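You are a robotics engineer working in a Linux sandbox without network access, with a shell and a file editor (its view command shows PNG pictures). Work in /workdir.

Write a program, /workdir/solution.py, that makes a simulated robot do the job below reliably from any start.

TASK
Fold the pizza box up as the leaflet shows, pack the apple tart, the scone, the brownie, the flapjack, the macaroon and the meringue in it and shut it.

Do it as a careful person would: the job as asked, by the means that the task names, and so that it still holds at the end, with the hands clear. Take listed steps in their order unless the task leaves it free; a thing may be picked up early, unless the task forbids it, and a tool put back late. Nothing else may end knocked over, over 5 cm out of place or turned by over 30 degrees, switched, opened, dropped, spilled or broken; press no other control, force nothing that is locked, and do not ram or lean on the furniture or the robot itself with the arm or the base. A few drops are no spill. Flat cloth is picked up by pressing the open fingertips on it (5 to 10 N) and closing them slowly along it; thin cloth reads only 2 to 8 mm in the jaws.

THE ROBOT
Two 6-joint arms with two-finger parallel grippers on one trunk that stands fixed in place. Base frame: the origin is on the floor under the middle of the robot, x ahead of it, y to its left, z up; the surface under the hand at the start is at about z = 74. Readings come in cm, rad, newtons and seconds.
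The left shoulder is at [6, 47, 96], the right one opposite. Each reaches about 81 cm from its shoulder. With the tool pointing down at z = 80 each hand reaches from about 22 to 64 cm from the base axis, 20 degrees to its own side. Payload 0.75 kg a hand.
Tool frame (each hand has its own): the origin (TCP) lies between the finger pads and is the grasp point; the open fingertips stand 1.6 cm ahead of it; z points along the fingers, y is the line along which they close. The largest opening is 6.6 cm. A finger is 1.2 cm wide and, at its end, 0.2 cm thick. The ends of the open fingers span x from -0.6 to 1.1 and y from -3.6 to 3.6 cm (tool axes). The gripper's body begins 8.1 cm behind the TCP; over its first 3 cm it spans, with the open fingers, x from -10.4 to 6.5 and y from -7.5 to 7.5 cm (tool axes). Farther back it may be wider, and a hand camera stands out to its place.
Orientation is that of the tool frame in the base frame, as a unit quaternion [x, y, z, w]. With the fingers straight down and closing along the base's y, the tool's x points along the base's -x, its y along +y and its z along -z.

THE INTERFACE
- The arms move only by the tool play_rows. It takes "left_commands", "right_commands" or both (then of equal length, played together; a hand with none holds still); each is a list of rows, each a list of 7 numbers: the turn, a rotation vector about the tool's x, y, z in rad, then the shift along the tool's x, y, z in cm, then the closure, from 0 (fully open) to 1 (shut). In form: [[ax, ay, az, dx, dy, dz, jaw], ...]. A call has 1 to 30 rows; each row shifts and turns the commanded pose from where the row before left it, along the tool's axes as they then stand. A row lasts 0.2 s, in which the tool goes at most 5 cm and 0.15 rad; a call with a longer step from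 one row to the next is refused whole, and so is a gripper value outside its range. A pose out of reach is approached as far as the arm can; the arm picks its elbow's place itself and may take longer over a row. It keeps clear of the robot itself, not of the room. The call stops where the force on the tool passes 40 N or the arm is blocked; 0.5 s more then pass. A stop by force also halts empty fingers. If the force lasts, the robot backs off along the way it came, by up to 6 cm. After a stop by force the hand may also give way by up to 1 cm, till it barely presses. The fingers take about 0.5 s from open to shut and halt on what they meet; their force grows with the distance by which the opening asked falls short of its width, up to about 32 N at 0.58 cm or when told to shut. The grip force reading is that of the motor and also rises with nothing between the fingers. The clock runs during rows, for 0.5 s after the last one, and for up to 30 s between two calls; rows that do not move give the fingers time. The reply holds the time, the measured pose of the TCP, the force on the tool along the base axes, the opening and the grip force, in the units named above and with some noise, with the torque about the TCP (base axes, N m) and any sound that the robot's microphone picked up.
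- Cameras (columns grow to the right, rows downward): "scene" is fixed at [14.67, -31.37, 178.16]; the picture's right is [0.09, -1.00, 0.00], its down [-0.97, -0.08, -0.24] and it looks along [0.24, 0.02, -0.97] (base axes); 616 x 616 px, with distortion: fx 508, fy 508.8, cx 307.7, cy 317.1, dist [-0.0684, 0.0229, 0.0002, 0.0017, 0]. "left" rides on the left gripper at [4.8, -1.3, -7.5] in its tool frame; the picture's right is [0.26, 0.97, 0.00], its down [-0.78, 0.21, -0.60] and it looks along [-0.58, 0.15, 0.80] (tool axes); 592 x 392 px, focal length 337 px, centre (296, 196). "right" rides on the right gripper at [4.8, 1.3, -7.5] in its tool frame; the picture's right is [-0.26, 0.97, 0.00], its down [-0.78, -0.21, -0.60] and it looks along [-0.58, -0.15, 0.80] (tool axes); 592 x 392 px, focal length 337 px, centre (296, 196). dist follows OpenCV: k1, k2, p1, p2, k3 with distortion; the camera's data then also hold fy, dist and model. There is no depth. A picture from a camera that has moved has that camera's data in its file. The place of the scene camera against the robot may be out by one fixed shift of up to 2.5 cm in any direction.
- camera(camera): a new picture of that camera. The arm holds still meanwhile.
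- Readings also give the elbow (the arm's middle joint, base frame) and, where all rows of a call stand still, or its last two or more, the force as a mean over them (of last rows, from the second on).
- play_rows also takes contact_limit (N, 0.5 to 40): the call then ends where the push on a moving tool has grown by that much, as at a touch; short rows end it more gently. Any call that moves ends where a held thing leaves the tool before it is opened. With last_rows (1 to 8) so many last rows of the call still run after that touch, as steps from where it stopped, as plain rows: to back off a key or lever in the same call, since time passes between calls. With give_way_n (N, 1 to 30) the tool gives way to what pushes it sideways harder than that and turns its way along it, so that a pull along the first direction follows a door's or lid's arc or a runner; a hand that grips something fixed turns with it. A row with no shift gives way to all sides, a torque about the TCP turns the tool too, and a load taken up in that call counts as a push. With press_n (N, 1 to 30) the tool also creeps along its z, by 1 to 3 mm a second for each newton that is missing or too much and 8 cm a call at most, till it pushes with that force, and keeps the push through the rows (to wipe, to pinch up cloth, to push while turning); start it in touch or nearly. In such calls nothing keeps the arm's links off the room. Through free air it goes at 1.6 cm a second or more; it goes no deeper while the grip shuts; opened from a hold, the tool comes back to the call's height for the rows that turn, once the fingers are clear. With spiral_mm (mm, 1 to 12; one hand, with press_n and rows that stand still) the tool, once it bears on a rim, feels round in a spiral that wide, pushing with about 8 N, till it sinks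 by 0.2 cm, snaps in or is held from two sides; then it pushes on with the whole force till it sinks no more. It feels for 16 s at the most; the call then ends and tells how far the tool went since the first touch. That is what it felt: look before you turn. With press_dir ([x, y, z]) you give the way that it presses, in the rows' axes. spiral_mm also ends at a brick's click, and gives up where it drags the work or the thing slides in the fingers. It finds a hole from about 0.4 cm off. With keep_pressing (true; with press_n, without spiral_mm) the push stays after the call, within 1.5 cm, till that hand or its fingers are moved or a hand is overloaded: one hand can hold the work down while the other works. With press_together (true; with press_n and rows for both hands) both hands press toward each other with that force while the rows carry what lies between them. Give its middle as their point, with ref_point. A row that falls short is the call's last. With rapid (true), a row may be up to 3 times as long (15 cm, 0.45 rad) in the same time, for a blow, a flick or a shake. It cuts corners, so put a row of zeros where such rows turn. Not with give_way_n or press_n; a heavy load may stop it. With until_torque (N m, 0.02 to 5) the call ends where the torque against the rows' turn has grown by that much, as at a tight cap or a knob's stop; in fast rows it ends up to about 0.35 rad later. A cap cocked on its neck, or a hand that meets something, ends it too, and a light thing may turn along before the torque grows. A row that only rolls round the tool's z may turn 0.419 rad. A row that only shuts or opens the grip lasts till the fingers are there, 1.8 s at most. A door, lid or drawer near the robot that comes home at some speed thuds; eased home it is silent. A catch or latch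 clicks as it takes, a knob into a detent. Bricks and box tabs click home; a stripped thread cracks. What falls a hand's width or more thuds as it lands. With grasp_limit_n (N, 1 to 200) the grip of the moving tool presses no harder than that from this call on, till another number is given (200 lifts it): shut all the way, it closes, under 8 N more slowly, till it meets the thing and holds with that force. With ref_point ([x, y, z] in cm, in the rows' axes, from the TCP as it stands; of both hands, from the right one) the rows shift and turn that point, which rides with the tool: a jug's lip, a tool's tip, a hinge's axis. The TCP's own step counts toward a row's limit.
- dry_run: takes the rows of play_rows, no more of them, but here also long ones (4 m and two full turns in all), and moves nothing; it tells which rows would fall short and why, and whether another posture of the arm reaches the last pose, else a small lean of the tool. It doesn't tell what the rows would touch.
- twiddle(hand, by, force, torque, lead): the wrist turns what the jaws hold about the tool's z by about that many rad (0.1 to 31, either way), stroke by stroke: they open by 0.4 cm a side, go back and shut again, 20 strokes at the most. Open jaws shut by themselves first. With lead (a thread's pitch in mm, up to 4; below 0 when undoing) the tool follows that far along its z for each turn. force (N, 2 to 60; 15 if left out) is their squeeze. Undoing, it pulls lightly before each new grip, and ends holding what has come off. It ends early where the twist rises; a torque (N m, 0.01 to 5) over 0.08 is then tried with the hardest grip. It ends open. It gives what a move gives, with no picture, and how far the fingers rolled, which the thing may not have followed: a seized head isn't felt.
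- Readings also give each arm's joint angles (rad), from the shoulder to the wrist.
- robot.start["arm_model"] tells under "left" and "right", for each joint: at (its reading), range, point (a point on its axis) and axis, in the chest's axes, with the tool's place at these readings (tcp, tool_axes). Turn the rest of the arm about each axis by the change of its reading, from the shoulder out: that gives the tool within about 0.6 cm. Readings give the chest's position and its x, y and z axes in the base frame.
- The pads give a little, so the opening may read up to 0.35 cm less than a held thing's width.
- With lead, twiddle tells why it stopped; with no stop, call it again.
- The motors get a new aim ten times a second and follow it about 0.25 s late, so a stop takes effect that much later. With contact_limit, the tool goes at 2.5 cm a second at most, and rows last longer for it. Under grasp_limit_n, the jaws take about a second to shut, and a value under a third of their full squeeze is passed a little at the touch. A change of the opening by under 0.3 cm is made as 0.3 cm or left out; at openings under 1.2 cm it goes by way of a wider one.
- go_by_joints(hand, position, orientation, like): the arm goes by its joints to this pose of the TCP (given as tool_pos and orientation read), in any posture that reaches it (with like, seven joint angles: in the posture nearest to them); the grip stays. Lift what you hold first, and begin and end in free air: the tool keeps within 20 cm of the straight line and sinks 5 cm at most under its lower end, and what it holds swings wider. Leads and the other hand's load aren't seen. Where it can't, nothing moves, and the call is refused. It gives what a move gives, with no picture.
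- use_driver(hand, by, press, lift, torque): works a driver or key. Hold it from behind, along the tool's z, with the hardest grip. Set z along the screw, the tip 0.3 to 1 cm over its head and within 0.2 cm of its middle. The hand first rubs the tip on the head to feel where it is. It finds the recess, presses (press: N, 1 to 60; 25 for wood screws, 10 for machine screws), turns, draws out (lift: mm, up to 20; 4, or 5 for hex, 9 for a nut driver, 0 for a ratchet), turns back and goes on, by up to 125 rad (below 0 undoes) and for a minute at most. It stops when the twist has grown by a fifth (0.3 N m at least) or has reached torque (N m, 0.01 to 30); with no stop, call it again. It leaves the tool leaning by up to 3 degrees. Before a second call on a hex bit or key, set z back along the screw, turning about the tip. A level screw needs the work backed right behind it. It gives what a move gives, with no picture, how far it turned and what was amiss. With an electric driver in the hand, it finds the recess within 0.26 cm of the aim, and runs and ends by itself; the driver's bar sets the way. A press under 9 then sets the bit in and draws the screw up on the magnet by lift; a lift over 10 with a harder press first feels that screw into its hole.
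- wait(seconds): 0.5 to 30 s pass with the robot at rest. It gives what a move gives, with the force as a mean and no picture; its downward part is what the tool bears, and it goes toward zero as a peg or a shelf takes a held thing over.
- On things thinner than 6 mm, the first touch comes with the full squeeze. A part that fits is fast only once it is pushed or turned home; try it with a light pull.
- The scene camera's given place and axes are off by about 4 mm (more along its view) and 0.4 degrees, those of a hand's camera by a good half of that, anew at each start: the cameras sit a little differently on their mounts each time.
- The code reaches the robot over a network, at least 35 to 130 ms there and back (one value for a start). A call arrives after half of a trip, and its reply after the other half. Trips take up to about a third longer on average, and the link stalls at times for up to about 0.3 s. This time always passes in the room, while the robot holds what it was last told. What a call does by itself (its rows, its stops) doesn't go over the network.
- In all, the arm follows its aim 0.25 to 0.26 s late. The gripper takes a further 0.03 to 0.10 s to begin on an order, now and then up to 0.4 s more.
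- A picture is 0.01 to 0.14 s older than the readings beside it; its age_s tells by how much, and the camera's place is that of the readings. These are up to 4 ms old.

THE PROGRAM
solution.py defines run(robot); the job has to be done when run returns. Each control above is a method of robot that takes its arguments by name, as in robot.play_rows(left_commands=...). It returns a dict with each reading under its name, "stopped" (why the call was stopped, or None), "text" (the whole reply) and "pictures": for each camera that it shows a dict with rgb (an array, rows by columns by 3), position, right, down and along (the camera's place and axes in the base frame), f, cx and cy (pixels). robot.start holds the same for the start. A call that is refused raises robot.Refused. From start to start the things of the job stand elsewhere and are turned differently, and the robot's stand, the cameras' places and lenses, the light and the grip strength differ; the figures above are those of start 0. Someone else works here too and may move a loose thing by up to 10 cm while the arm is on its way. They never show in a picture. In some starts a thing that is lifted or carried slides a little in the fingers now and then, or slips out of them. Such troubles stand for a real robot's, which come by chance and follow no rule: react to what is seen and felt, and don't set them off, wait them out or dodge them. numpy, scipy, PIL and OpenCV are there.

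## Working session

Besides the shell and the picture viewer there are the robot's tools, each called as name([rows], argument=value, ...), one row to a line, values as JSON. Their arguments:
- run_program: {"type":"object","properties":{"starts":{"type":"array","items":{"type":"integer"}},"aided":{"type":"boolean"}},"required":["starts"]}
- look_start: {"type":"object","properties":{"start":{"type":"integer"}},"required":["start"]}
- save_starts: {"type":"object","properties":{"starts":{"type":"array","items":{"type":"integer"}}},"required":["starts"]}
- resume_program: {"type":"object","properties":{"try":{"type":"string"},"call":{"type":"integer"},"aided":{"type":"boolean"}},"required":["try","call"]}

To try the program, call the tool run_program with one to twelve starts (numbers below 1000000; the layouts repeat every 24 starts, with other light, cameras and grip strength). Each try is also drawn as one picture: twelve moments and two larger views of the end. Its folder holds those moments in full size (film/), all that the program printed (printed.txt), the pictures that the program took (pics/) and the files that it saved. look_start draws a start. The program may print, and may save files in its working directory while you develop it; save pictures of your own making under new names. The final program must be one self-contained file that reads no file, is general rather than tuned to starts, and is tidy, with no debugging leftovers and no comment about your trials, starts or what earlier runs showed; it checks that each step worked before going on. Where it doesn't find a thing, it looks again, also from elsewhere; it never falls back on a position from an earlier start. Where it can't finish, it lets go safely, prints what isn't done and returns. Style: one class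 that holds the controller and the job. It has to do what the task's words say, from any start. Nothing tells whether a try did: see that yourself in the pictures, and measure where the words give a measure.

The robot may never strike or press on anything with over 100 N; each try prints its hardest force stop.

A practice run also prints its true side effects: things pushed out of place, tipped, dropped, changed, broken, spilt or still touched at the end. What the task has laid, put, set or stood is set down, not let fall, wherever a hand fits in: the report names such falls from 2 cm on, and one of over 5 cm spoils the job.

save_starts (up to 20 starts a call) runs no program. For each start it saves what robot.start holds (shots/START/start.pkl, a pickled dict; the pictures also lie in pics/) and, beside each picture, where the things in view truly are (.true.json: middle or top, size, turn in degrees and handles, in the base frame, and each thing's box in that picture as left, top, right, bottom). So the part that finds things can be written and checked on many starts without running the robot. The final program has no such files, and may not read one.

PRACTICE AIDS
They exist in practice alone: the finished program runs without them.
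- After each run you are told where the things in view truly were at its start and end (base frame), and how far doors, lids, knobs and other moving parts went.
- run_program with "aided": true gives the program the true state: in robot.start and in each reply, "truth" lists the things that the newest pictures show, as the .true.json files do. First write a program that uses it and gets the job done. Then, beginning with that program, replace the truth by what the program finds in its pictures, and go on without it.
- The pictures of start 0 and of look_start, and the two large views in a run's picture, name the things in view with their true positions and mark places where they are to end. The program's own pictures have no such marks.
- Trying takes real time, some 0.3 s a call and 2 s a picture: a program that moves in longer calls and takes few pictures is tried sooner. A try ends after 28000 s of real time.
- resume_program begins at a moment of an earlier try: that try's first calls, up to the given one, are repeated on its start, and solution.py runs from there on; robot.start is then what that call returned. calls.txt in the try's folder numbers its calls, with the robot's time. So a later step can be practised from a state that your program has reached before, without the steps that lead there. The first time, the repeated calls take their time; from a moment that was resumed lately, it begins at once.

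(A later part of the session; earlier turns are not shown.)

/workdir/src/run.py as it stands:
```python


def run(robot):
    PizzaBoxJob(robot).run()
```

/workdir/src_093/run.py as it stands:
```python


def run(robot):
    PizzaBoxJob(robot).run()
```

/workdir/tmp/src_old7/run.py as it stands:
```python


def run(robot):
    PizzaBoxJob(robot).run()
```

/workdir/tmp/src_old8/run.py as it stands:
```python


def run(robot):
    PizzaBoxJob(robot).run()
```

```bash
cd /workdir; ls; wc -l src/*.py; cat build.py
```

```text
build.py
dev
pics
runs
shots
solution.py
src
src_093
start0
tmp
  337 src/a_head.py
  157 src/b_ctrl.py
  290 src/c_see.py
  442 src/d_fold.py
  145 src/dev.py
  219 src/e_pack.py
  155 src/f_lid.py
    4 src/run.py
 1749 total
"""build.py experiment.py [run_dir mark]"""
import sys,glob,base64,pickle
src=''.join(open(f).read() for f in sorted(glob.glob('/workdir/src/[a-z]_*.py')))
if sys.argv[1]=='final':
    src+=open('/workdir/src/run.py').read()
else:
    st=None
    if len(sys.argv)>2:
        raw=open(glob.glob(f'/workdir/runs/{sys.argv[2]}*/mark_{sys.argv[3]}.pkl')[0],'rb').read(); st=base64.b64encode(raw).decode()
        print('resume call',pickle.loads(raw)[0])
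    src+=open('/workdir/src/dev.py').read()+f'STATE={st!r}\n'+open(sys.argv[1]).read()
open('/workdir/solution.py','w').write(src); compile(src,'solution.py','exec')
```

```bash
cd /workdir; cat src/a_head.py src/b_ctrl.py
```

```text
"""Folds a pizza box from its flat blank, packs six pastries in it and shuts it."""
import itertools
import math
from typing import NamedTuple

import cv2
import numpy as np
from scipy import ndimage, optimize
from scipy.spatial.transform import Rotation

TABLE = 74.0
CARD = 0.3
WALL_TOP = 0.67
OPEN = 6.6              # widest opening of the jaws
TIP = 1.6               # the fingertips stand this far ahead of the TCP
HANDS = ("left", "right")
X, Y, UP = np.eye(3)
NEAR = (0 * X, 2.5 * X, -2.5 * X, 2.5 * Y, -2.5 * Y)
WORK_PLACE = 42, -44, 180       # where the box is folded (x, y, yaw): all its creases are in the right arm's reach
LID_PLACE = 40, -9, 190         # where it is shut: both arms reach it
CELLS = [(x, y) for y in (4.4, -3.4) for x in (5.5, 0, -5.5)]       # the pastries' places in the box
# The way of the fingertip that rolls the inner wall in: how far it is past the front wall's crease and over the table,
# the opening, the hand's lean and the push.
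ROLL_IN = ((1.3, 6.1, 4.6, 27, 0), (2.6, 5.75, 4.3, 27, 0), (3.8, 5.3, 4.1, 25, 1), (4.8, 4.7, 3.9, 22, 2),
           (5.2, 4.2, 3.8, 19, 2), (5.5, 3.7, 3.6, 16, 2), (5.7, 2.9, 3.3, 12, 2), (5.6, 2.1, 2.9, 6, 2),
           (4.9, 2.0, 2.2, -2, 0), (4.3, 2.0, 1.8, -8, 0))
LID_SHAPES = ((88, 94), (82, 70), (74, 60), (66, 52))     # the back wall and the lid: shut, or sprung more or less far
DOWN = np.diag([-1.0, 1.0, -1.0])

UPPER_ARM, FOREARM, HAND, ELBOW_OFFSET = 30.594, 30.0, 19.97, 0.1974
JOINT_RANGE = np.array([[-3.054, 3.054], [-1.815, 1.222], [0.035, 3.107],
                        [-3.054, 3.054], [-1.833, 2.199], [-3.054, 3.054]])
JOINT_LAG = np.array([1.5, 11.0, 7.0, 3.0, 3.0, 3.5]) * 1e-3    # rad by which friction holds each joint back
JOINT_GIVE = np.array([11.0, 3.2, 5.2, 12.0, 5.5, 15.0]) * 1e-3  # rad by which each yields to 1 N m
FLANGE = np.array([[0.0, 0, 1], [0, 1, 0], [-1, 0, 0]])
# How far an arm may be from its model: the joints' zeros, the shoulder's place and tilt, the camera's place and turn.
ARM_DOUBT = np.array([0.02] * 3 + [0.06] * 3 + [0.7, 0.7, 0.3] + [0.006] * 2 + [0.15] * 3 + [0.004] * 3)


def vec(*values):
    return np.array(values, float)


def unit(v):
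    return v / np.linalg.norm(v)


def sind(degrees):
    return math.sin(math.radians(degrees))


def cosd(degrees):
    return math.cos(math.radians(degrees))


def spin(rotation_vector):
    return cv2.Rodrigues(np.asarray(rotation_vector, float))[0]


def turn(axis, degrees):
    return spin(axis * math.radians(degrees))


def rotvec(matrix):
    return Rotation.from_matrix(matrix).as_rotvec()


def wrap(degrees, period=360):
    return (degrees + period / 2) % period - period / 2


def heading(v):
    return math.degrees(math.atan2(v[1], v[0]))


def mirror(hand):
    return 1 if hand == "right" else -1


def shoulder(hand):
    return vec(6, -47 * mirror(hand), 96)


def forward_kinematics(q, hand):
    m, pitch = mirror(hand), q[1] + q[2] - math.pi / 2
    waist = spin(UP * m * q[0])
    wrist = shoulder(hand) + waist @ vec(UPPER_ARM * math.sin(q[1] + ELBOW_OFFSET) + FOREARM * math.cos(pitch), 0,
                                         UPPER_ARM * math.cos(q[1] + ELBOW_OFFSET) - FOREARM * math.sin(pitch))
    axes = waist @ spin(Y * pitch) @ spin(X * m * q[3]) @ spin(Y * q[4]) @ spin(X * m * q[5]) @ FLANGE
    return wrist + HAND * axes[:, 2], axes


def inverse_kinematics(place, axes, hand, near=None):
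    """Joint angles for a tool pose, nearest to `near`; None where the wrist is out of reach."""
    m, wrist = mirror(hand), place - HAND * axes[:, 2] - shoulder(hand)
    waist, radius, span = math.atan2(wrist[1], wrist[0]), math.hypot(*wrist[:2]), np.linalg.norm(wrist)
    if not 2 < span < UPPER_ARM + FOREARM - 1e-3:
        return None
    lean = math.atan2(radius, wrist[2]) - math.acos((UPPER_ARM ** 2 + span ** 2 - FOREARM ** 2) / (2 * UPPER_ARM * span))
    pitch = math.atan2(UPPER_ARM * math.cos(lean) - wrist[2], radius - UPPER_ARM * math.sin(lean))
    rest = (spin(UP * waist) @ spin(Y * pitch)).T @ axes @ FLANGE.T
    q = vec(m * waist, lean - ELBOW_OFFSET, pitch - lean + ELBOW_OFFSET + math.pi / 2,
            m * math.atan2(rest[1, 0], -rest[2, 0]), math.acos(np.clip(rest[0, 0], -1, 1)),
            m * math.atan2(rest[0, 1], rest[0, 2]))
    if near is None:
        return q
    postures = [q, q * vec(1, 1, 1, 1, -1, 1) + vec(0, 0, 0, math.pi, 0, math.pi)]
    for posture in postures:
        posture[[3, 5]] += 2 * math.pi * np.round((near - posture)[[3, 5]] / (2 * math.pi))
    return min(postures, key=lambda posture: np.abs(posture - near).sum())


def true_pose(q, hand, errors):
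    """Where the tool is at these joint readings on an arm with these errors."""
    (place, axes), tilt = forward_kinematics(q + errors[:6], hand), spin(vec(*errors[9:11], 0))
    return shoulder(hand) + errors[6:9] + tilt @ (place - shoulder(hand)), tilt @ axes


def joint_margin(q):
    return -1.0 if q is None else float(np.minimum(q - JOINT_RANGE[:, 0], JOINT_RANGE[:, 1] - q).min())


def gravity_sag(q):
    """How far the shoulder and the elbow come to rest below their command."""
    pitch = q[1] + q[2] - math.pi / 2
    from_elbow = FOREARM * math.cos(pitch) + 10 * math.cos(pitch + q[4])
    return vec(0, 4.5e-4 * (UPPER_ARM * math.sin(q[1] + ELBOW_OFFSET) + from_elbow), 2e-4 * from_elbow, 0, 0, 0)


def joint_strain(q, hand, push):
    """How far the joints yield when the fingertips push with this force (N)."""
    def work(angles):
        place, axes = forward_kinematics(angles, hand)
        return (place + TIP * axes[:, 2]) @ push / 100

    if not push.any():
        return np.zeros(6)
    return JOINT_GIVE * vec(*((work(q + 1e-4 * one) - work(q)) / 1e-4 for one in np.eye(6)))


PARKED = {"left": (vec(32, 35, 100), DOWN), "right": (vec(24, -76, 104), turn(UP, -60) @ DOWN)}


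def aim(place, axes, opening=None, push=0.0):
    """A waypoint: the pose of the TCP, the opening (None keeps it) and the fingertips' push (a number: downward)."""
    return place, axes, opening, -UP * push if np.isscalar(push) else push


class Panel(NamedTuple):
    """A part of the flat blank, in the box's frame: x to its right side, y toward the lid."""
    parent: str
    crease: tuple       # a point on the crease by which it hangs on its parent
    out: float          # the heading from that crease across the panel
    outline: tuple

    @property
    def width(self):
        return float(((np.array(self.outline) - self.crease) @ vec(cosd(self.out), sind(self.out))).max())


def across(parent, *half):
    """A panel that spans the blank's middle line, from the right half of its outline."""
    return Panel(parent, (0, half[0][1]), math.copysign(90, half[-1][1] - half[0][1]),
                 (*half, *((-x, y) for x, y in half[::-1])))


def pair(name, parent, crease, out, *outline):
    """A panel of the right half and its mirror image."""
    return {f"{side} {name}": Panel(parent.format(side), (sign * crease[0], crease[1]), 90 + sign * (out - 90),
                                    tuple((sign * x, y) for x, y in outline)) for side, sign in (("right", 1), ("left", -1))}


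PANELS = {
    "base": across(None, (9.65, -10.17), (9.65, 10.16)),
    **pair("side", "base", (9.65, 0), 0, (9.65, -9.82), (14.65, -9.82), (14.65, 9.82), (9.65, 9.82)),
    **pair("front ear", "{} side", (9.65, -9.82), -90, (9.95, -9.82), (14.5, -9.82), (14.5, -13.9), (13.4, -15.85), (9.95, -15.85)),
    **pair("back ear", "{} side", (9.65, 9.82), 90, (9.95, 9.82), (14.5, 9.82), (14.5, 13.65), (13.4, 15.6), (9.95, 15.6)),
    "front wall": across("base", (9.8, -10.17), (9.8, -15.17)),
    "wall top": across("front wall", (9.4, -15.17), (9.4, -15.84)),
    "inner wall": across("wall top", (9.35, -15.84), (9.2, -20.7)),
    **pair("tab", "inner wall", (5.3, -20.7), -90, (3.6, -20.7), (7.1, -20.7), (6.9, -21.0), (3.8, -21.0)),
    "back wall": across("base", (9.7, 10.16), (9.7, 15.23)),
    "lid": across("back wall", (9.24, 15.23), (9.24, 34.6)),
    **pair("wing", "lid", (9.24, 26.5), 0,
           (9.24, 15.7), (10.1, 16.0), (11.15, 16.8), (12.35, 18.3), (13.4, 20.35), (13.4, 32.2), (9.24, 33.8)),
    "flap": across("lid", (8.7, 34.6), (7.6, 38.68)),
}
SIDES, FRONT = ("right side", "left side"), ("front wall", "wall top", "inner wall")
EARS = [name for name in PANELS if name.endswith("ear")]


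def panel_frames(angles):
    """For each panel the turn and the shift that take it from the flat blank to its folded place."""
    frames = {"base": (np.eye(3), np.zeros(3))}
    for name, (parent, crease, out, _) in list(PANELS.items())[1:]:
        hinge, fold = vec(*crease, CARD / 2), turn(vec(sind(out), -cosd(out), 0), angles[name])
        axes, shift = frames[parent]
        frames[name] = axes @ fold, shift + axes @ (hinge - fold @ hinge)
    return frames


def hanging_on(creases):
    """For each panel, whether it moves with one of these creases."""
    moves = {None: False}
    for name, panel in PANELS.items():
        moves[name] = name in creases or moves[panel.parent]
    return np.array([moves[name] for name in PANELS])


def panel_edges(outline):
    """The start, the end and the outward normal of each edge of an outline."""
    corners = np.array([(*corner, 0) for corner in outline], float)
    ends = np.roll(corners, -1, axis=0)
    normals = np.cross(ends - corners, UP) / np.linalg.norm(ends - corners, axis=1, keepdims=True)
    return corners, ends, normals * np.sign(np.sum(normals * (corners - corners.mean(0)), axis=1, keepdims=True))


def rim_points(spacing=0.5):
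    """Points along the edges of all panels: the panel's number, the place and the outward normal of each."""
    points = [(number, start + (end - start) * part, normal) for number, panel in enumerate(PANELS.values())
              for start, end, normal in zip(*panel_edges(panel.outline))
              for count in [math.ceil(np.linalg.norm(end - start) / spacing)] for part in (np.arange(count) + 0.5) / count]
    return tuple(np.array(column) for column in zip(*points))


EDGES = {name: panel_edges(panel.outline) for name, panel in PANELS.items()}
RIM_PANEL, RIM_PLACE, RIM_NORMAL = rim_points()


def pinhole(picture):
    """The picture without its lens's distortion, as the logarithm of each colour."""
    f, centre = picture["f"], vec(picture["cx"], picture["cy"])
    rgb = np.ascontiguousarray(picture["rgb"], np.float32)
    if "dist" in picture:
        lens, plain = (np.array([[f, 0, centre[0]], [0, fy, centre[1]], [0, 0, 1]]) for fy in (picture["fy"], f))
        rgb = cv2.undistort(rgb, lens, np.array(picture["dist"], float), None, plain)
    axes = Rotation.from_matrix(np.column_stack([picture[name] for name in ("right", "down", "along")])).as_matrix()
    return View(np.log(cv2.GaussianBlur(rgb, (0, 0), 0.8) + 6), np.array(picture["position"], float), axes, f, centre)


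class View(NamedTuple):
    colours: np.ndarray
    place: np.ndarray
    axes: np.ndarray
    f: float
    centre: np.ndarray

    def pixels(self, points):
        local = (points - self.place) @ self.axes
        return self.centre + self.f * local[..., :2] / np.maximum(local[..., 2:], 0.5)

    def rays(self, pixels):
        rays = np.concatenate([(pixels - self.centre) / self.f, np.ones_like(pixels[..., :1])], axis=-1) @ self.axes.T
        return rays / np.linalg.norm(rays, axis=-1, keepdims=True)

    def seen_from(self, axes, origin):
        """The same view with the camera's place given in another frame."""
        return self._replace(place=(self.place - origin) @ axes, axes=axes.T @ self.axes)


class Fit(NamedTuple):
    """The box as one picture shows it, and the edge points that were found: on the box, in the picture, and their normals."""
    pose: tuple
    angles: dict
    quality: float
    points: np.ndarray
    pixels: np.ndarray
    normals: np.ndarray


def sample(image, pixels):
    pixels = pixels.astype(np.float32)
    return cv2.remap(image, pixels[..., 0], pixels[..., 1], cv2.INTER_LINEAR, borderValue=[math.nan] * 4)


class Kind(NamedTuple):
    """A pastry's shape and its colour: the logarithms of its brightness, red / green and green / blue against the table's."""
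    round: bool
    length: float
    width: float
    rim_height: float
    colour: tuple


KINDS = {
    "apple tart": Kind(True, 4.3, 4.3, 1.6, (-0.6, 0.66, 0.54)),
    "scone": Kind(True, 4.3, 4.3, 1.8, (0.05, 0.33, 0.6)),
    "brownie": Kind(False, 4.0, 4.0, 2.0, (-0.6, 0.4, 0.2)),
    "flapjack": Kind(False, 5.2, 3.0, 1.8, (0.15, 0.2, 0.66)),
    "macaroon": Kind(True, 4.3, 4.3, 1.0, (0.45, 0.03, 0.14)),
    "meringue": Kind(True, 4.3, 4.3, 1.0, (0.35, 0.15, 0.0)),
}


class Pastry(NamedTuple):
    kind: Kind
    spot: np.ndarray
    yaw: float = 0.0
    score: float = 0.0

    def rim(self):
        """Points round the pastry, from its middle, each with the heading of its outward normal."""
        _, length, width = self.kind[:3]
        if self.kind.round:
            return [(turn(UP, out) @ X * width / 2, out) for out in range(0, 360, 15)]
        return [(turn(UP, self.yaw + out) @ vec(deep / 2, wide * part, 0), self.yaw + out) for part in np.linspace(-0.38, 0.38, 6)
                for out, deep, wide in ((0, length, width), (90, width, length), (180, length, width), (270, width, length))]

    def distance(self, point):
        """How far a point lies from the pastry's rim, seen from above."""
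        local = np.abs(turn(UP, -self.yaw) @ (point - self.spot))[:2]
        if self.kind.round:
            return float(np.linalg.norm(local)) - self.kind.width / 2
        return float(np.linalg.norm(np.maximum(local - (self.kind.length / 2, self.kind.width / 2), 0)))


class Grasp(NamedTuple):
    cost: float
    hand: str
    jaw: float          # the heading along which the jaws close
    tilt: float
    width: float


class Unfinished(Exception):
    """A step of the job could not be done."""


class PizzaBoxJob:

    def __init__(self, robot):
        self.robot = robot
        self.clicks = 0
        self.centre, self.yaw, self.angles = vec(45, -30, TABLE), 0.0, dict.fromkeys(PANELS, 0.0)
        self.scene_pose = {}                    # the scene camera's place and axes, once they are measured
        self.loose, self.packed = {}, {}        # the pastries on the table, and the places of those in the box
        self.start_arms()

    # ---------------------------------------------------------------- the arms

    def start_arms(self):
        self.reading = self.robot.start
        self.closure = dict.fromkeys(HANDS, 0.0)
        self.errors = {hand: np.zeros(len(ARM_DOUBT)) for hand in HANDS}
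        self.drag = {hand: np.zeros(6) for hand in HANDS}       # which way each joint last moved
        self.goal, self.command, self.was, self.mount = {}, {}, {}, {}
        for hand in HANDS:
            place, axes = self.read_pose(hand)
            self.mount[hand] = pinhole(self.reading["pictures"][hand]).seen_from(axes, place)
            self.was[hand] = self.joints(hand)
            self.rebase(hand)

    def read_pose(self, hand):
        return (np.array(self.reading[hand + "_tool_pos"], float),
                Rotation.from_quat(self.reading[hand + "_orientation"]).as_matrix())

    def joints(self, hand="right"):
        listed = np.delete(np.array(self.reading[hand + "_joint angles"], float), 2)
        exact = inverse_kinematics(*self.read_pose(hand), hand, listed)
        return listed if exact is None or np.abs(exact - listed).max() > 0.03 else exact

    def pose(self, hand="right"):
        return true_pose(self.joints(hand), hand, self.errors[hand])

    def fingertip(self, finger, hand="right"):
        place, axes = self.pose(hand)
        return place + axes @ vec(0, finger * self.opening(hand) / 2, TIP)

    def opening(self, hand="right"):
        return self.reading[hand + "_opening"]

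    def force(self, hand="right"):
        return np.array(self.reading.get(hand + "_mean force", self.reading[hand + "_wrist_force"]), float)

    def posture(self, place, axes, hand="right", near=None):
        """The joint readings at which the tool truly has this pose, or None."""
        errors = self.errors[hand]
        tilt = spin(vec(*errors[9:11], 0))
        q = inverse_kinematics(shoulder(hand) + (place - shoulder(hand) - errors[6:9]) @ tilt, tilt.T @ axes, hand,
                               None if near is None else near + errors[:6])
        return None if q is None else q - errors[:6]

    def solve(self, place, axes, hand, near=None):
        q = self.posture(place, axes, hand, near)
        if q is None:
            raise Unfinished("a place is out of the arm's reach")
        return q

    def strain(self, q, hand, push):
        return joint_strain(q + self.errors[hand][:6], hand, push)

    def command_for(self, q, hand):
        """The pose to command so that the soft joints come to rest at q."""
        return forward_kinematics(q - gravity_sag(q) + JOINT_LAG * self.drag[hand], hand)

    def rebase(self, hand):
        """Takes a free hand's measured pose as the start of its next move."""
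        q = self.joints(hand)
        told = inverse_kinematics(*self.command[hand], hand, q) if hand in self.command else None
        if told is not None:
            stood = np.abs(q - self.was[hand]) < 0.006
            self.drag[hand] = np.where(stood, np.clip((told + gravity_sag(q) - q) / JOINT_LAG, -1, 1), self.drag[hand])
        self.goal[hand] = (*self.pose(hand), np.zeros(3))
        self.command[hand] = self.command_for(q, hand)

    def feel(self, hand="right"):
        """Takes a pressing hand's measured pose and push as the start of its next move.

        Returns by how much the joints' command lies beyond what these two explain."""
        q, push = self.joints(hand), -self.force(hand)
        self.goal[hand] = (*self.pose(hand), push)
        told = inverse_kinematics(*self.command[hand], hand, q)
        return np.zeros(6) if told is None else told - q - self.strain(q, hand, push)

    def move(self, *waypoints, hand="right", step=3.0, swing=6.5, loaded=False, bias=None, **options):
        """Goes through the waypoints by at most step cm and swing degrees a row; tells whether nothing stopped it.

        A loaded hand goes on from where it was told to be, a free one from where it is."""
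        if not loaded:
            self.rebase(hand)
        (place, axes, push), sent, closure = self.goal[hand], self.command[hand], self.closure[hand]
        self.was[hand] = self.joints(hand)
        q = self.solve(place, axes, hand, self.was[hand])
        strained = q + self.strain(q, hand, push)
        rows, states = [], []
        for to_place, to_axes, opening, to_push in waypoints:
            to_closure = closure if opening is None else float(np.clip(1 - opening / OPEN, 0, 1))
            twist = rotvec(axes.T @ to_axes)
            count = math.ceil(max(np.linalg.norm(to_place - place) / step, math.degrees(np.linalg.norm(twist)) / swing,
                                  np.linalg.norm(to_push - push) / 8, 0.5) - 1e-6)
            for part in np.arange(1, count + 1) / count:
                goal = place + (to_place - place) * part, axes @ spin(twist * part), push + (to_push - push) * part
                q, before = self.solve(*goal[:2], hand, q), strained
                strained = q + self.strain(q, hand, goal[2])
                self.drag[hand] = np.clip(self.drag[hand] + (strained - before) / 0.003, -1, 1)
                command = self.command_for(strained, hand) if bias is None else forward_kinematics(strained + bias, hand)
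                jaw = closure + (to_closure - closure) * part
                roll, way = rotvec(sent[1].T @ command[1]), command[0] - sent[0]
                pieces = math.ceil(max(np.linalg.norm(roll) / 0.148, np.linalg.norm(way) / 4.9, 1))
                for _ in range(pieces):
                    rows.append([float(v) for v in (*(roll / pieces), *(sent[1].T @ way / pieces), jaw)])
                    sent = sent[0] + way / pieces, sent[1] @ spin(roll / pieces)
                    states.append((goal, sent, jaw, self.drag[hand]))
            place, axes, push, closure = to_place, to_axes, to_push, to_closure
        for first in range(0, len(rows), 30):
            batch = rows[first:first + 30]
            self.reading = self.robot.play_rows(**{hand + "_commands": batch}, **options)
            self.goal[hand], self.command[hand], self.closure[hand], self.drag[hand] = states[first + len(batch) - 1]
            self.clicks += self.reading["text"].count("click")
            if self.reading["stopped"] or "out of reach" in self.reading["text"]:
                self.goal[hand], self.command[hand] = (*self.pose(hand), np.zeros(3)), self.read_pose(hand)
                self.drag[hand] = np.clip(gravity_sag(self.joints(hand)) / JOINT_LAG, -1, 1)
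                if self.closure[hand] < 1:
                    self.closure[hand] = float(np.clip(1 - self.opening(hand) / OPEN, 0, 1))
                return False
        return True

    def settle(self, place, axes, hand="right", opening=None, within=0.15, **options):
        """Goes to a pose in free air and corrects what the joints fall short by."""
        for _ in range(3):
            self.move(aim(place, axes, opening), hand=hand, **options)
            if (np.linalg.norm(self.fingertip(0, hand) - place - TIP * axes[:, 2]) < within
                    and np.linalg.norm(rotvec(self.pose(hand)[1].T @ axes)) < 0.015):
                return

    def shift(self, by, hand="right", opening=None, **options):
        place, axes = self.goal[hand][:2] if options.get("loaded") else self.pose(hand)
        return self.move(aim(place + by, axes, opening), hand=hand, **options)

    def grip(self, opening, hand="right", **options):
        place, axes, push = self.goal[hand]
        return self.move(aim(place, axes, opening, push), hand=hand, loaded=True, **options)

    def pause(self, seconds):
        self.reading = self.robot.wait(seconds=seconds)
        self.clicks += self.reading["text"].count("click")

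    def travel(self, place, axes, hand="right", opening=None, floor=9.5):
        """Goes to a pose through the air, by the joints, with the TCP at least floor cm over the table."""
        now, now_axes = self.pose(hand)
        start, end = (vec(*p[:2], max(p[2], TABLE + floor)) for p in (now, place))
        first, last = self.solve(start, now_axes, hand, self.joints(hand)), self.solve(end, axes, hand)
        way = [aim(start, now_axes)] if start[2] > now[2] + 0.1 else []
        count = math.ceil(max(np.abs(last - first).max() / 0.11, np.linalg.norm(end - start) / 3.5, 1))
        for part in np.arange(1, count + 1) / count:
            on_way, way_axes = true_pose(first + (last - first) * part, hand, self.errors[hand])
            on_way[2] = max(on_way[2], TABLE + floor)
            way.append(aim(on_way, way_axes, opening))
        return self.move(*way, aim(place, axes, opening), hand=hand, step=4.0, swing=7.5)

    def park(self, hand):
        """Takes a hand out of the other one's way and out of the scene camera's view of the work."""
        if np.linalg.norm(self.pose(hand)[0] - PARKED[hand][0]) > 3:
            self.travel(*PARKED[hand], hand, floor=max(16, self.headroom()))
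```

```bash
cd /workdir; cat src/c_see.py
```

```text
    # ---------------------------------------------------------------- seeing the box

    def at(self, x, y, z=0.0):
        return self.centre + turn(UP, self.yaw) @ vec(x, y, z)

    def on_box(self, point):
        return (point - self.centre) @ turn(UP, self.yaw)

    def camera_pose(self, q, hand, errors):
        (place, axes), mount = true_pose(q, hand, errors), self.mount[hand]
        return {"place": place + axes @ (mount.place + errors[11:14]), "axes": axes @ spin(errors[14:]) @ mount.axes}

    def view(self, camera):
        view = pinhole(self.robot.camera(camera=camera)["pictures"][camera])
        if camera == "scene":
            return self.without_arms(view._replace(**self.scene_pose))
        return view._replace(**self.camera_pose(self.joints(camera), camera, self.errors[camera]))

    def without_arms(self, view):
        """The picture with what the arms hide left out."""
        hidden = np.zeros(view.colours.shape[:2], np.uint8)
        for hand in HANDS:
            place, axes = self.pose(hand)
            balls = np.array([(*shoulder(hand), 8), (*self.reading[hand + "_elbow"], 6.5), (*place - HAND * axes[:, 2], 5),
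                              (*place - 10 * axes[:, 2], 8), (*place, 4.5)])
            for ball in np.linspace(balls[:-1], balls[1:], 8).reshape(-1, 4):
                radius = ball[3] * view.f / ((ball[:3] - view.place) @ view.axes[:, 2])
                cv2.circle(hidden, view.pixels(ball[:3]).astype(int).tolist(), int(radius), 1, -1)
        view.colours[hidden > 0] = math.nan
        return view

    def view_of(self, focus, axes, hand, height):
        """A picture of a point, taken with the hand's axes as given and the fingertips this high; None if out of reach."""
        sight = axes @ unit(vec(-0.4, -0.1 * mirror(hand), 0.9))
        camera = axes @ self.mount[hand].place
        place = focus - camera - sight * (TABLE + height + TIP + camera[2] - focus[2]) / -sight[2]
        q = self.posture(place, axes, hand)
        if joint_margin(q) < 0.12 or q[2] < 0.35 or q[4] < 0.2 or place[0] < 26:
            return None
        self.travel(place, axes, hand, opening=OPEN, floor=min(height, self.headroom()))
        self.pause(0.5)
        return self.view(hand)

    def headroom(self):
        """The height over the table at which the TCP passes over the box."""
        frames = panel_frames(self.angles)
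        return max(9.5, self.folded(frames, np.arange(len(RIM_PANEL)), RIM_PLACE)[:, 2].max() + 4)

    def card_distance(self, view, frames, pixels):
        """How far from the camera the rays through these pixels meet the folded card."""
        rays, nearest = view.rays(pixels), np.full(len(pixels), np.inf)
        for name, (axes, shift) in frames.items():
            start, way, (corners, _, normals) = (view.place - shift) @ axes, rays @ axes, EDGES[name]
            for face in (0, CARD):
                distance = (face - start[2]) / np.where(np.abs(way[:, 2]) < 1e-6, 1e-6, way[:, 2])
                inside = ((start + way * distance[:, None]) @ normals.T <= np.sum(corners * normals, axis=1)).all(axis=1)
                nearest = np.where(inside & (distance > 0), np.minimum(nearest, distance), nearest)
        return nearest

    def folded(self, frames, which, points, shifted=True):
        axes, shifts = (np.array(part)[RIM_PANEL[which]] for part in zip(*frames.values()))
        return np.einsum("nij,nj->ni", axes, points) + shifts * shifted

    def outline(self, view, angles):
        """The rim points that show as edges: their numbers, flat places, pixels and normals, and which have the table behind them."""
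        frames, every = panel_frames(angles), np.arange(len(RIM_PANEL))
        places = self.folded(frames, every, RIM_PLACE)
        pixels = view.pixels(places)
        along, outward, face = (view.pixels(places + self.folded(frames, every, way, False)) - pixels for way in
                                (0.1 * np.cross(RIM_NORMAL, UP), 0.1 * RIM_NORMAL, np.tile(CARD * UP, (len(every), 1))))
        normals = along[:, ::-1] * (1, -1) / (np.linalg.norm(along, axis=1, keepdims=True) + 1e-9)
        normals *= np.where(np.sum(normals * outward, axis=1, keepdims=True) < 0, -1, 1)
        upper = np.sum(normals * face, axis=1, keepdims=True) > 0
        pixels, distance = pixels + upper * face, np.linalg.norm(places - view.place, axis=1)
        size = vec(*view.colours.shape[1::-1])
        which = np.flatnonzero((np.abs(pixels - size / 2) < size / 2 - 4).all(axis=1))
        step = normals[which] * view.f / distance[which, None]
        before, behind, beyond = (self.card_distance(view, frames, pixels[which] + step * cm) - distance[which]
                                  for cm in (-0.06, 0.1, 0.45))
        shown = (before > -1) & (behind > 1.2) & (beyond > 1.2)
        which = which[shown]
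        return (which, RIM_PLACE[which] + upper[which] * CARD * UP, pixels[which], normals[which],
                np.isinf(behind[shown]) & np.isinf(beyond[shown]))

    def edge_layers(self, view):
        """How yellow and how bright each pixel is; what the black fingers hide is left out."""
        red, green, blue = np.moveaxis(view.colours, -1, 0)
        layers = np.dstack([1.7 * green - blue - 0.7 * red, (red + green) / 2])
        dark = ((red < np.nanpercentile(red, 85) - 1.05) & (layers[..., 0] < np.nanpercentile(layers[..., 0], 85))).astype(np.uint8)
        fingers = cv2.dilate(cv2.morphologyEx(dark, cv2.MORPH_OPEN, np.ones((9, 9), np.uint8)), np.ones((9, 9), np.uint8))
        layers[fingers > 0] = math.nan
        return layers

    def edge_strength(self, layers, pixels, normals, on_table, reach):
        """How much of an edge there is at each whole pixel from -reach to reach along the normals."""
        steps = np.arange(-reach - 2, reach + 3)[None, :, None]
        profile = np.mean([sample(layers, (pixels + side * normals[:, ::-1] * (1, -1))[:, None] + steps * normals[:, None])
                           for side in (-2, 0, 2)], axis=0)
        drop = (profile[:, :-4] + profile[:, 1:-3] - profile[:, 3:-1] - profile[:, 4:]) / 2
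        return np.where(on_table[:, None], drop[..., 0] / 0.15, np.abs(drop[..., 1]) / 0.3)

    def fit_box(self, view, pivot, pose, angles, free, doubt, reaches, unknown=()):
        """Moves the box and the free creases till the model's edges lie on those of the picture.

        pose is the box's (axes, origin); it tips about the pivot. doubt is how far off the pose (cm, degrees) and each
        free crease may be. Panels that hang on an unknown crease are left out."""
        layers, change = self.edge_layers(view), np.zeros(len(doubt))

        def changed(by):
            tip = spin(np.radians(vec(*by[3:5], 0)))
            return ((tip @ turn(UP, by[5]) @ pose[0], pivot + tip @ (pose[1] + by[:3] - pivot)),
                    {**angles, **{name: angles[name] + more for name, more in zip(free, by[6:])}})

        def offsets(by):
            to_pose, to_angles = changed(by)
            moved = view.seen_from(*to_pose).pixels(self.folded(panel_frames(to_angles), which, places))
            return np.sum((moved - pixels) * normals, axis=1)

        for reach in reaches:
            now_pose, now_angles = changed(change)
            which, places, pixels, normals, on_table = self.outline(view.seen_from(*now_pose), now_angles)
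            if len(which) < 20:
                return Fit(pose, angles, 0.0, *np.zeros((3, 0)))
            strength = self.edge_strength(layers, pixels, normals, on_table, reach)
            clear = np.isfinite(strength[:, reach]) & ~hanging_on(unknown)[RIM_PANEL[which]]
            strength = np.nan_to_num(strength)
            best = np.argmax(strength[:, 1:-1] * (1 - 0.4 * np.linspace(-1, 1, 2 * reach - 1) ** 2), axis=1) + 1
            before, peak, after = (strength[np.arange(len(best)), best + side] for side in (-1, 0, 1))
            found = best - reach + np.clip((after - before) / np.maximum(4 * peak - 2 * before - 2 * after, 1e-3), -1, 1)
            weight = np.clip((peak - 0.25) / 0.35, 0, 1) * clear * np.where(on_table | (reach < 10), 1, 0.1)
            here = offsets(change)
            slopes = np.column_stack([(offsets(change + 0.01 * one) - here) / 0.01 for one in np.eye(len(doubt))])
            step = np.zeros(len(doubt))
            for scale in np.geomspace(reach, max(reach / 6, 0.8), 6):
                robust = weight / (1 + ((found - here - slopes @ step) / scale) ** 2) / (4 * scale ** 2 + 4)
                step = np.linalg.solve(slopes.T @ (slopes * robust[:, None]) + np.diag(doubt ** -2.0),
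                                       slopes.T @ (robust * (found - here)) - change / doubt ** 2)
            change += step
        matched = clear & (peak > 0.35) & (np.abs(found - here - slopes @ step) < 1.6)
        self._debug = pixels, normals, on_table, clear, matched, found - here - slopes @ step, which
        pose, angles = changed(change)
        return Fit(pose, angles, np.sum(matched & on_table) / (np.sum(clear & on_table) + 12),
                   self.folded(panel_frames(angles), which, places)[matched],
                   (pixels + found[:, None] * normals)[matched], normals[matched])

    def agreement(self, view, layers, angles):
        """How well the picture bears out the edges that the box would show with these crease angles."""
        _, _, pixels, normals, on_table = self.outline(view, angles)
        strength = self.edge_strength(layers, pixels, normals, on_table, 3) * (1 - np.linspace(-0.7, 0.7, 7) ** 2)
        return float(np.nansum(np.clip(strength.max(axis=1), 0, 0.8) - 0.3))

    def read_box(self, view, focus, free):
        """The box's exact pose, and the angles of the free creases within their ranges, from a picture of a hand's camera."""
        layers, angles, doubt = self.edge_layers(view), self.angles, vec(0.25, 0.25, 0.08, 0.15, 0.15, 0.6, *[5] * len(free))
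        pose = self.fit_box(view, focus, (turn(UP, self.yaw), self.centre), angles, [], doubt[:6], (10, 6, 4), free).pose
        for name, (least, most) in [*free.items()] * min(len(free), 2):
            tries = [{**angles, name: angle} for angle in np.arange(least, most + 1, 3.0)]
            angles = max(tries, key=lambda one: self.agreement(view.seen_from(*pose), layers, one))
        return self.fit_box(view, focus, pose, angles, list(free), doubt, (6, 4, 4))

    def look(self, x, y, facing, free=(), height=17, slant=np.eye(3), steady=False):
        """Measures the box anew, looking at its point (x, y) along the heading facing (in its own frame) or from elsewhere.

        A steady box has just been found or is held: the scene camera is not asked, and fewer edges will do."""
        missed, located = 0, steady
        for lean, more, higher in itertools.product((0, 15, 30), (0, 180, 45, -45, 90, -90), (0, 6)):
            if not located:
                located = self.find_box(unknown=free, park=missed > 1)
            focus, ahead = self.at(x, y), turn(UP, self.yaw + facing + more) @ X
            axes = turn(np.cross(unit(focus - shoulder("right")), UP), lean) @ slant @ turn(UP, heading(ahead)) @ DOWN
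            view = self.view_of(focus - 4 * ahead, axes, "right", height + higher)
            if view is None:
                continue
            fit = self.read_box(view, focus, dict(free))
            if self.accept(view, fit, focus, free, missed + 4 * steady):
                return self.adopt(fit)
            missed, located = missed + 1, steady
            if missed > 7:
                break
        raise Unfinished("the box could not be made out")

    def accept(self, view, fit, focus, free, missed):
        return fit.quality > 0.5 - 0.04 * missed

    def search_box(self, view, angles, unknown, radius, turned):
        """Finds the box in a picture of the scene camera, within radius cm and turned degrees of where it was."""
        cell, half = 0.5, 84
        steps = np.arange(-round(radius / cell) - half, round(radius / cell) + half + 1) * cell
        ground = self.centre + np.stack([*np.meshgrid(steps, steps, indexing="ij"), np.zeros((len(steps),) * 2)], axis=-1)
        yellow = sample(self.edge_layers(view)[..., 0], view.pixels(ground))
        table = np.nanpercentile(yellow[np.abs(ground[..., 0] - 48) < 24], 30)
        card = np.nan_to_num(np.clip((yellow - table) / 0.2, 0, 1), nan=0.3)
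        seen = view.seen_from(turn(UP, self.yaw), self.centre)
        which, _, pixels, normals, on_table = self.outline(seen, angles)
        used = on_table & ~hanging_on(unknown)[RIM_PANEL[which]]
        rays = [seen.rays((pixels + side * normals * seen.f / np.linalg.norm(seen.place))[used]) for side in (-0.8, 0.8)]
        inside, outside = (seen.place - way * seen.place[2] / way[:, 2:] for way in rays)
        found = []
        for yaw in self.yaw + np.arange(-turned, turned + 1, 3):
            pattern = np.zeros((2 * half + 1, 2 * half + 1), np.float32)
            for points, sign in ((inside, 1), (outside, -1)):
                cells = np.clip(np.round((points @ turn(UP, yaw).T)[:, :2] / cell).astype(int), -half, half) + half
                np.add.at(pattern, tuple(cells.T), sign)
            scores = cv2.matchTemplate(card, pattern, cv2.TM_CCORR)
            found.append((scores.max(), yaw, *ground[half:, half:][np.unravel_index(scores.argmax(), scores.shape)]))
        _, yaw, *centre = max(found)
        doubt = vec(1, 1, 0.01 if self.scene_pose else 1, 0.02, 0.02, 3)
        return self.fit_box(view, vec(*centre), (turn(UP, yaw), vec(*centre)), angles, [], doubt, (8, 5, 4), unknown)

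    def adopt(self, fit):
        self.centre, self.yaw, self.angles = vec(*fit.pose[1][:2], TABLE), heading(fit.pose[0][:, 0]), fit.angles

    def find_box(self, guesses=({},), unknown=(), park=True):
        """Looks for the box with the scene camera, in whichever of the guessed shapes fits best; returns the picture and the fit.

        Panels that hang on an unknown crease are left out. Where the box is not made out, the arms go out of the way."""
        unknown = [*unknown, *(ear for ear in EARS if self.angles[PANELS[ear].parent] > 5)]
        for attempt in range(0 if not park else 1 if self.scene_pose else 2, 5):
            for hand in HANDS if attempt else ():
                self.park(hand)
            view, bounds = self.view("scene"), ((5, 12), (13, 45), (40, 75 if self.scene_pose else 180))[min(attempt, 2)]
            fits = (self.search_box(view, {**self.angles, **guess}, unknown, *bounds) for guess in guesses)
            fit = max(fits, key=lambda fit: self.agreement(view.seen_from(*fit.pose), self.edge_layers(view), fit.angles))
            if self.located(view, fit, unknown, attempt):
                self.adopt(fit)
                return view, fit
        raise Unfinished("the box was not found")

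    def located(self, view, fit, unknown, attempt):
        return fit.quality > (0.55, 0.4, 0.4, 0.33, 0.28)[attempt] and len(fit.points) > 50

    def sight_box(self, view, hand, count):
        """The box's edges in the picture of an arm that has been measured by only so many others."""
        doubt = vec(1.5, 1.5, 0.7, 4, 4, 5) / min(1 + count, 3)
        return max((self.fit_box(view, self.fingertip(0, hand), (turn(UP, self.yaw), self.centre + off), self.angles, [], doubt,
                                 (40, 24, 12, 6, 4, 4)) for off in ([0 * X] if count else NEAR)), key=lambda fit: fit.quality)

    def calibrate(self, hand, wanted, foci, sight):
        """Learns how far an arm and its camera are from their readings, from pictures of known things at these foci."""
        sightings, missed = [], 0

        def misfit(unknown):
            errors, (x, y, yaw) = unknown[:-3] * ARM_DOUBT, unknown[-3:]
            pose = turn(UP, self.yaw + yaw), self.centre + vec(x, y, 0)
            gaps = [np.sum((self.mount[hand]._replace(**self.camera_pose(q, hand, errors)).seen_from(*pose).pixels(fit.points)
                            - fit.pixels) * fit.normals, axis=1) for q, fit in sightings]
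            return np.concatenate([*(np.arcsinh(gap) / 2 for gap in gaps), unknown[:-3], unknown[-3:] / (2 if hand == "right" else 0.01)])

        for number in range(600):
            focus = self.at(*foci[number % len(foci)])
            roll = heading(focus - shoulder(hand)) + wrap(137.5 * number, 250)
            lean = turn(turn(UP, 97 * number) @ X, (0, 25, 12)[number % 3])
            view = self.view_of(focus, lean @ turn(UP, roll) @ DOWN, hand, (24, 15, 20, 13)[number % 4] if sightings else 26)
            if view is None:
                continue
            fit = sight(view, hand, len(sightings))
            self.tell(f"calibrate {number} quality {fit.quality:.2f} n {len(fit.points)}", hand)
            if fit.quality < 0.55:
                missed += 1
                if missed > 10:
                    break
                if missed % 3 == 0 and hand == "right":
                    self.find_box()
                    sightings = []
                continue
            sightings.append((self.joints(hand), fit))
            unknown = np.concatenate([self.errors[hand] / ARM_DOUBT, np.zeros(3)])
            unknown = optimize.least_squares(misfit, unknown).x
            self.errors[hand] = unknown[:-3] * ARM_DOUBT
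            self.centre, self.yaw = self.centre + vec(*unknown[-3:-1], 0), self.yaw + unknown[-1]
            if len(sightings) == wanted:
                return
        if len(sightings) < 3:
            raise Unfinished(f"the {hand} hand's camera made out too little")

    def take_bearings(self):
        """Finds the flat blank and measures the right arm and the scene camera against it, while it lies still."""
        self.find_box()
        for _ in range(4):
            before = self.centre, self.yaw
            self.calibrate("right", 8, ((0, 12), (0, -14), (8, 14), (-8, -12), (8, -12), (-8, 14), (0, 30)), self.sight_box)
            centre, yaw = self.centre, self.yaw
            view, fit = self.find_box()
            if np.linalg.norm(self.centre - before[0]) < 0.3 and abs(wrap(self.yaw - before[1])) < 0.6:
                seen = view.seen_from(*fit.pose)
                self.scene_pose = {"place": centre + turn(UP, yaw) @ seen.place, "axes": turn(UP, yaw) @ seen.axes}
                self.centre, self.yaw = centre, yaw
                return
        raise Unfinished("the blank does not lie still")
```

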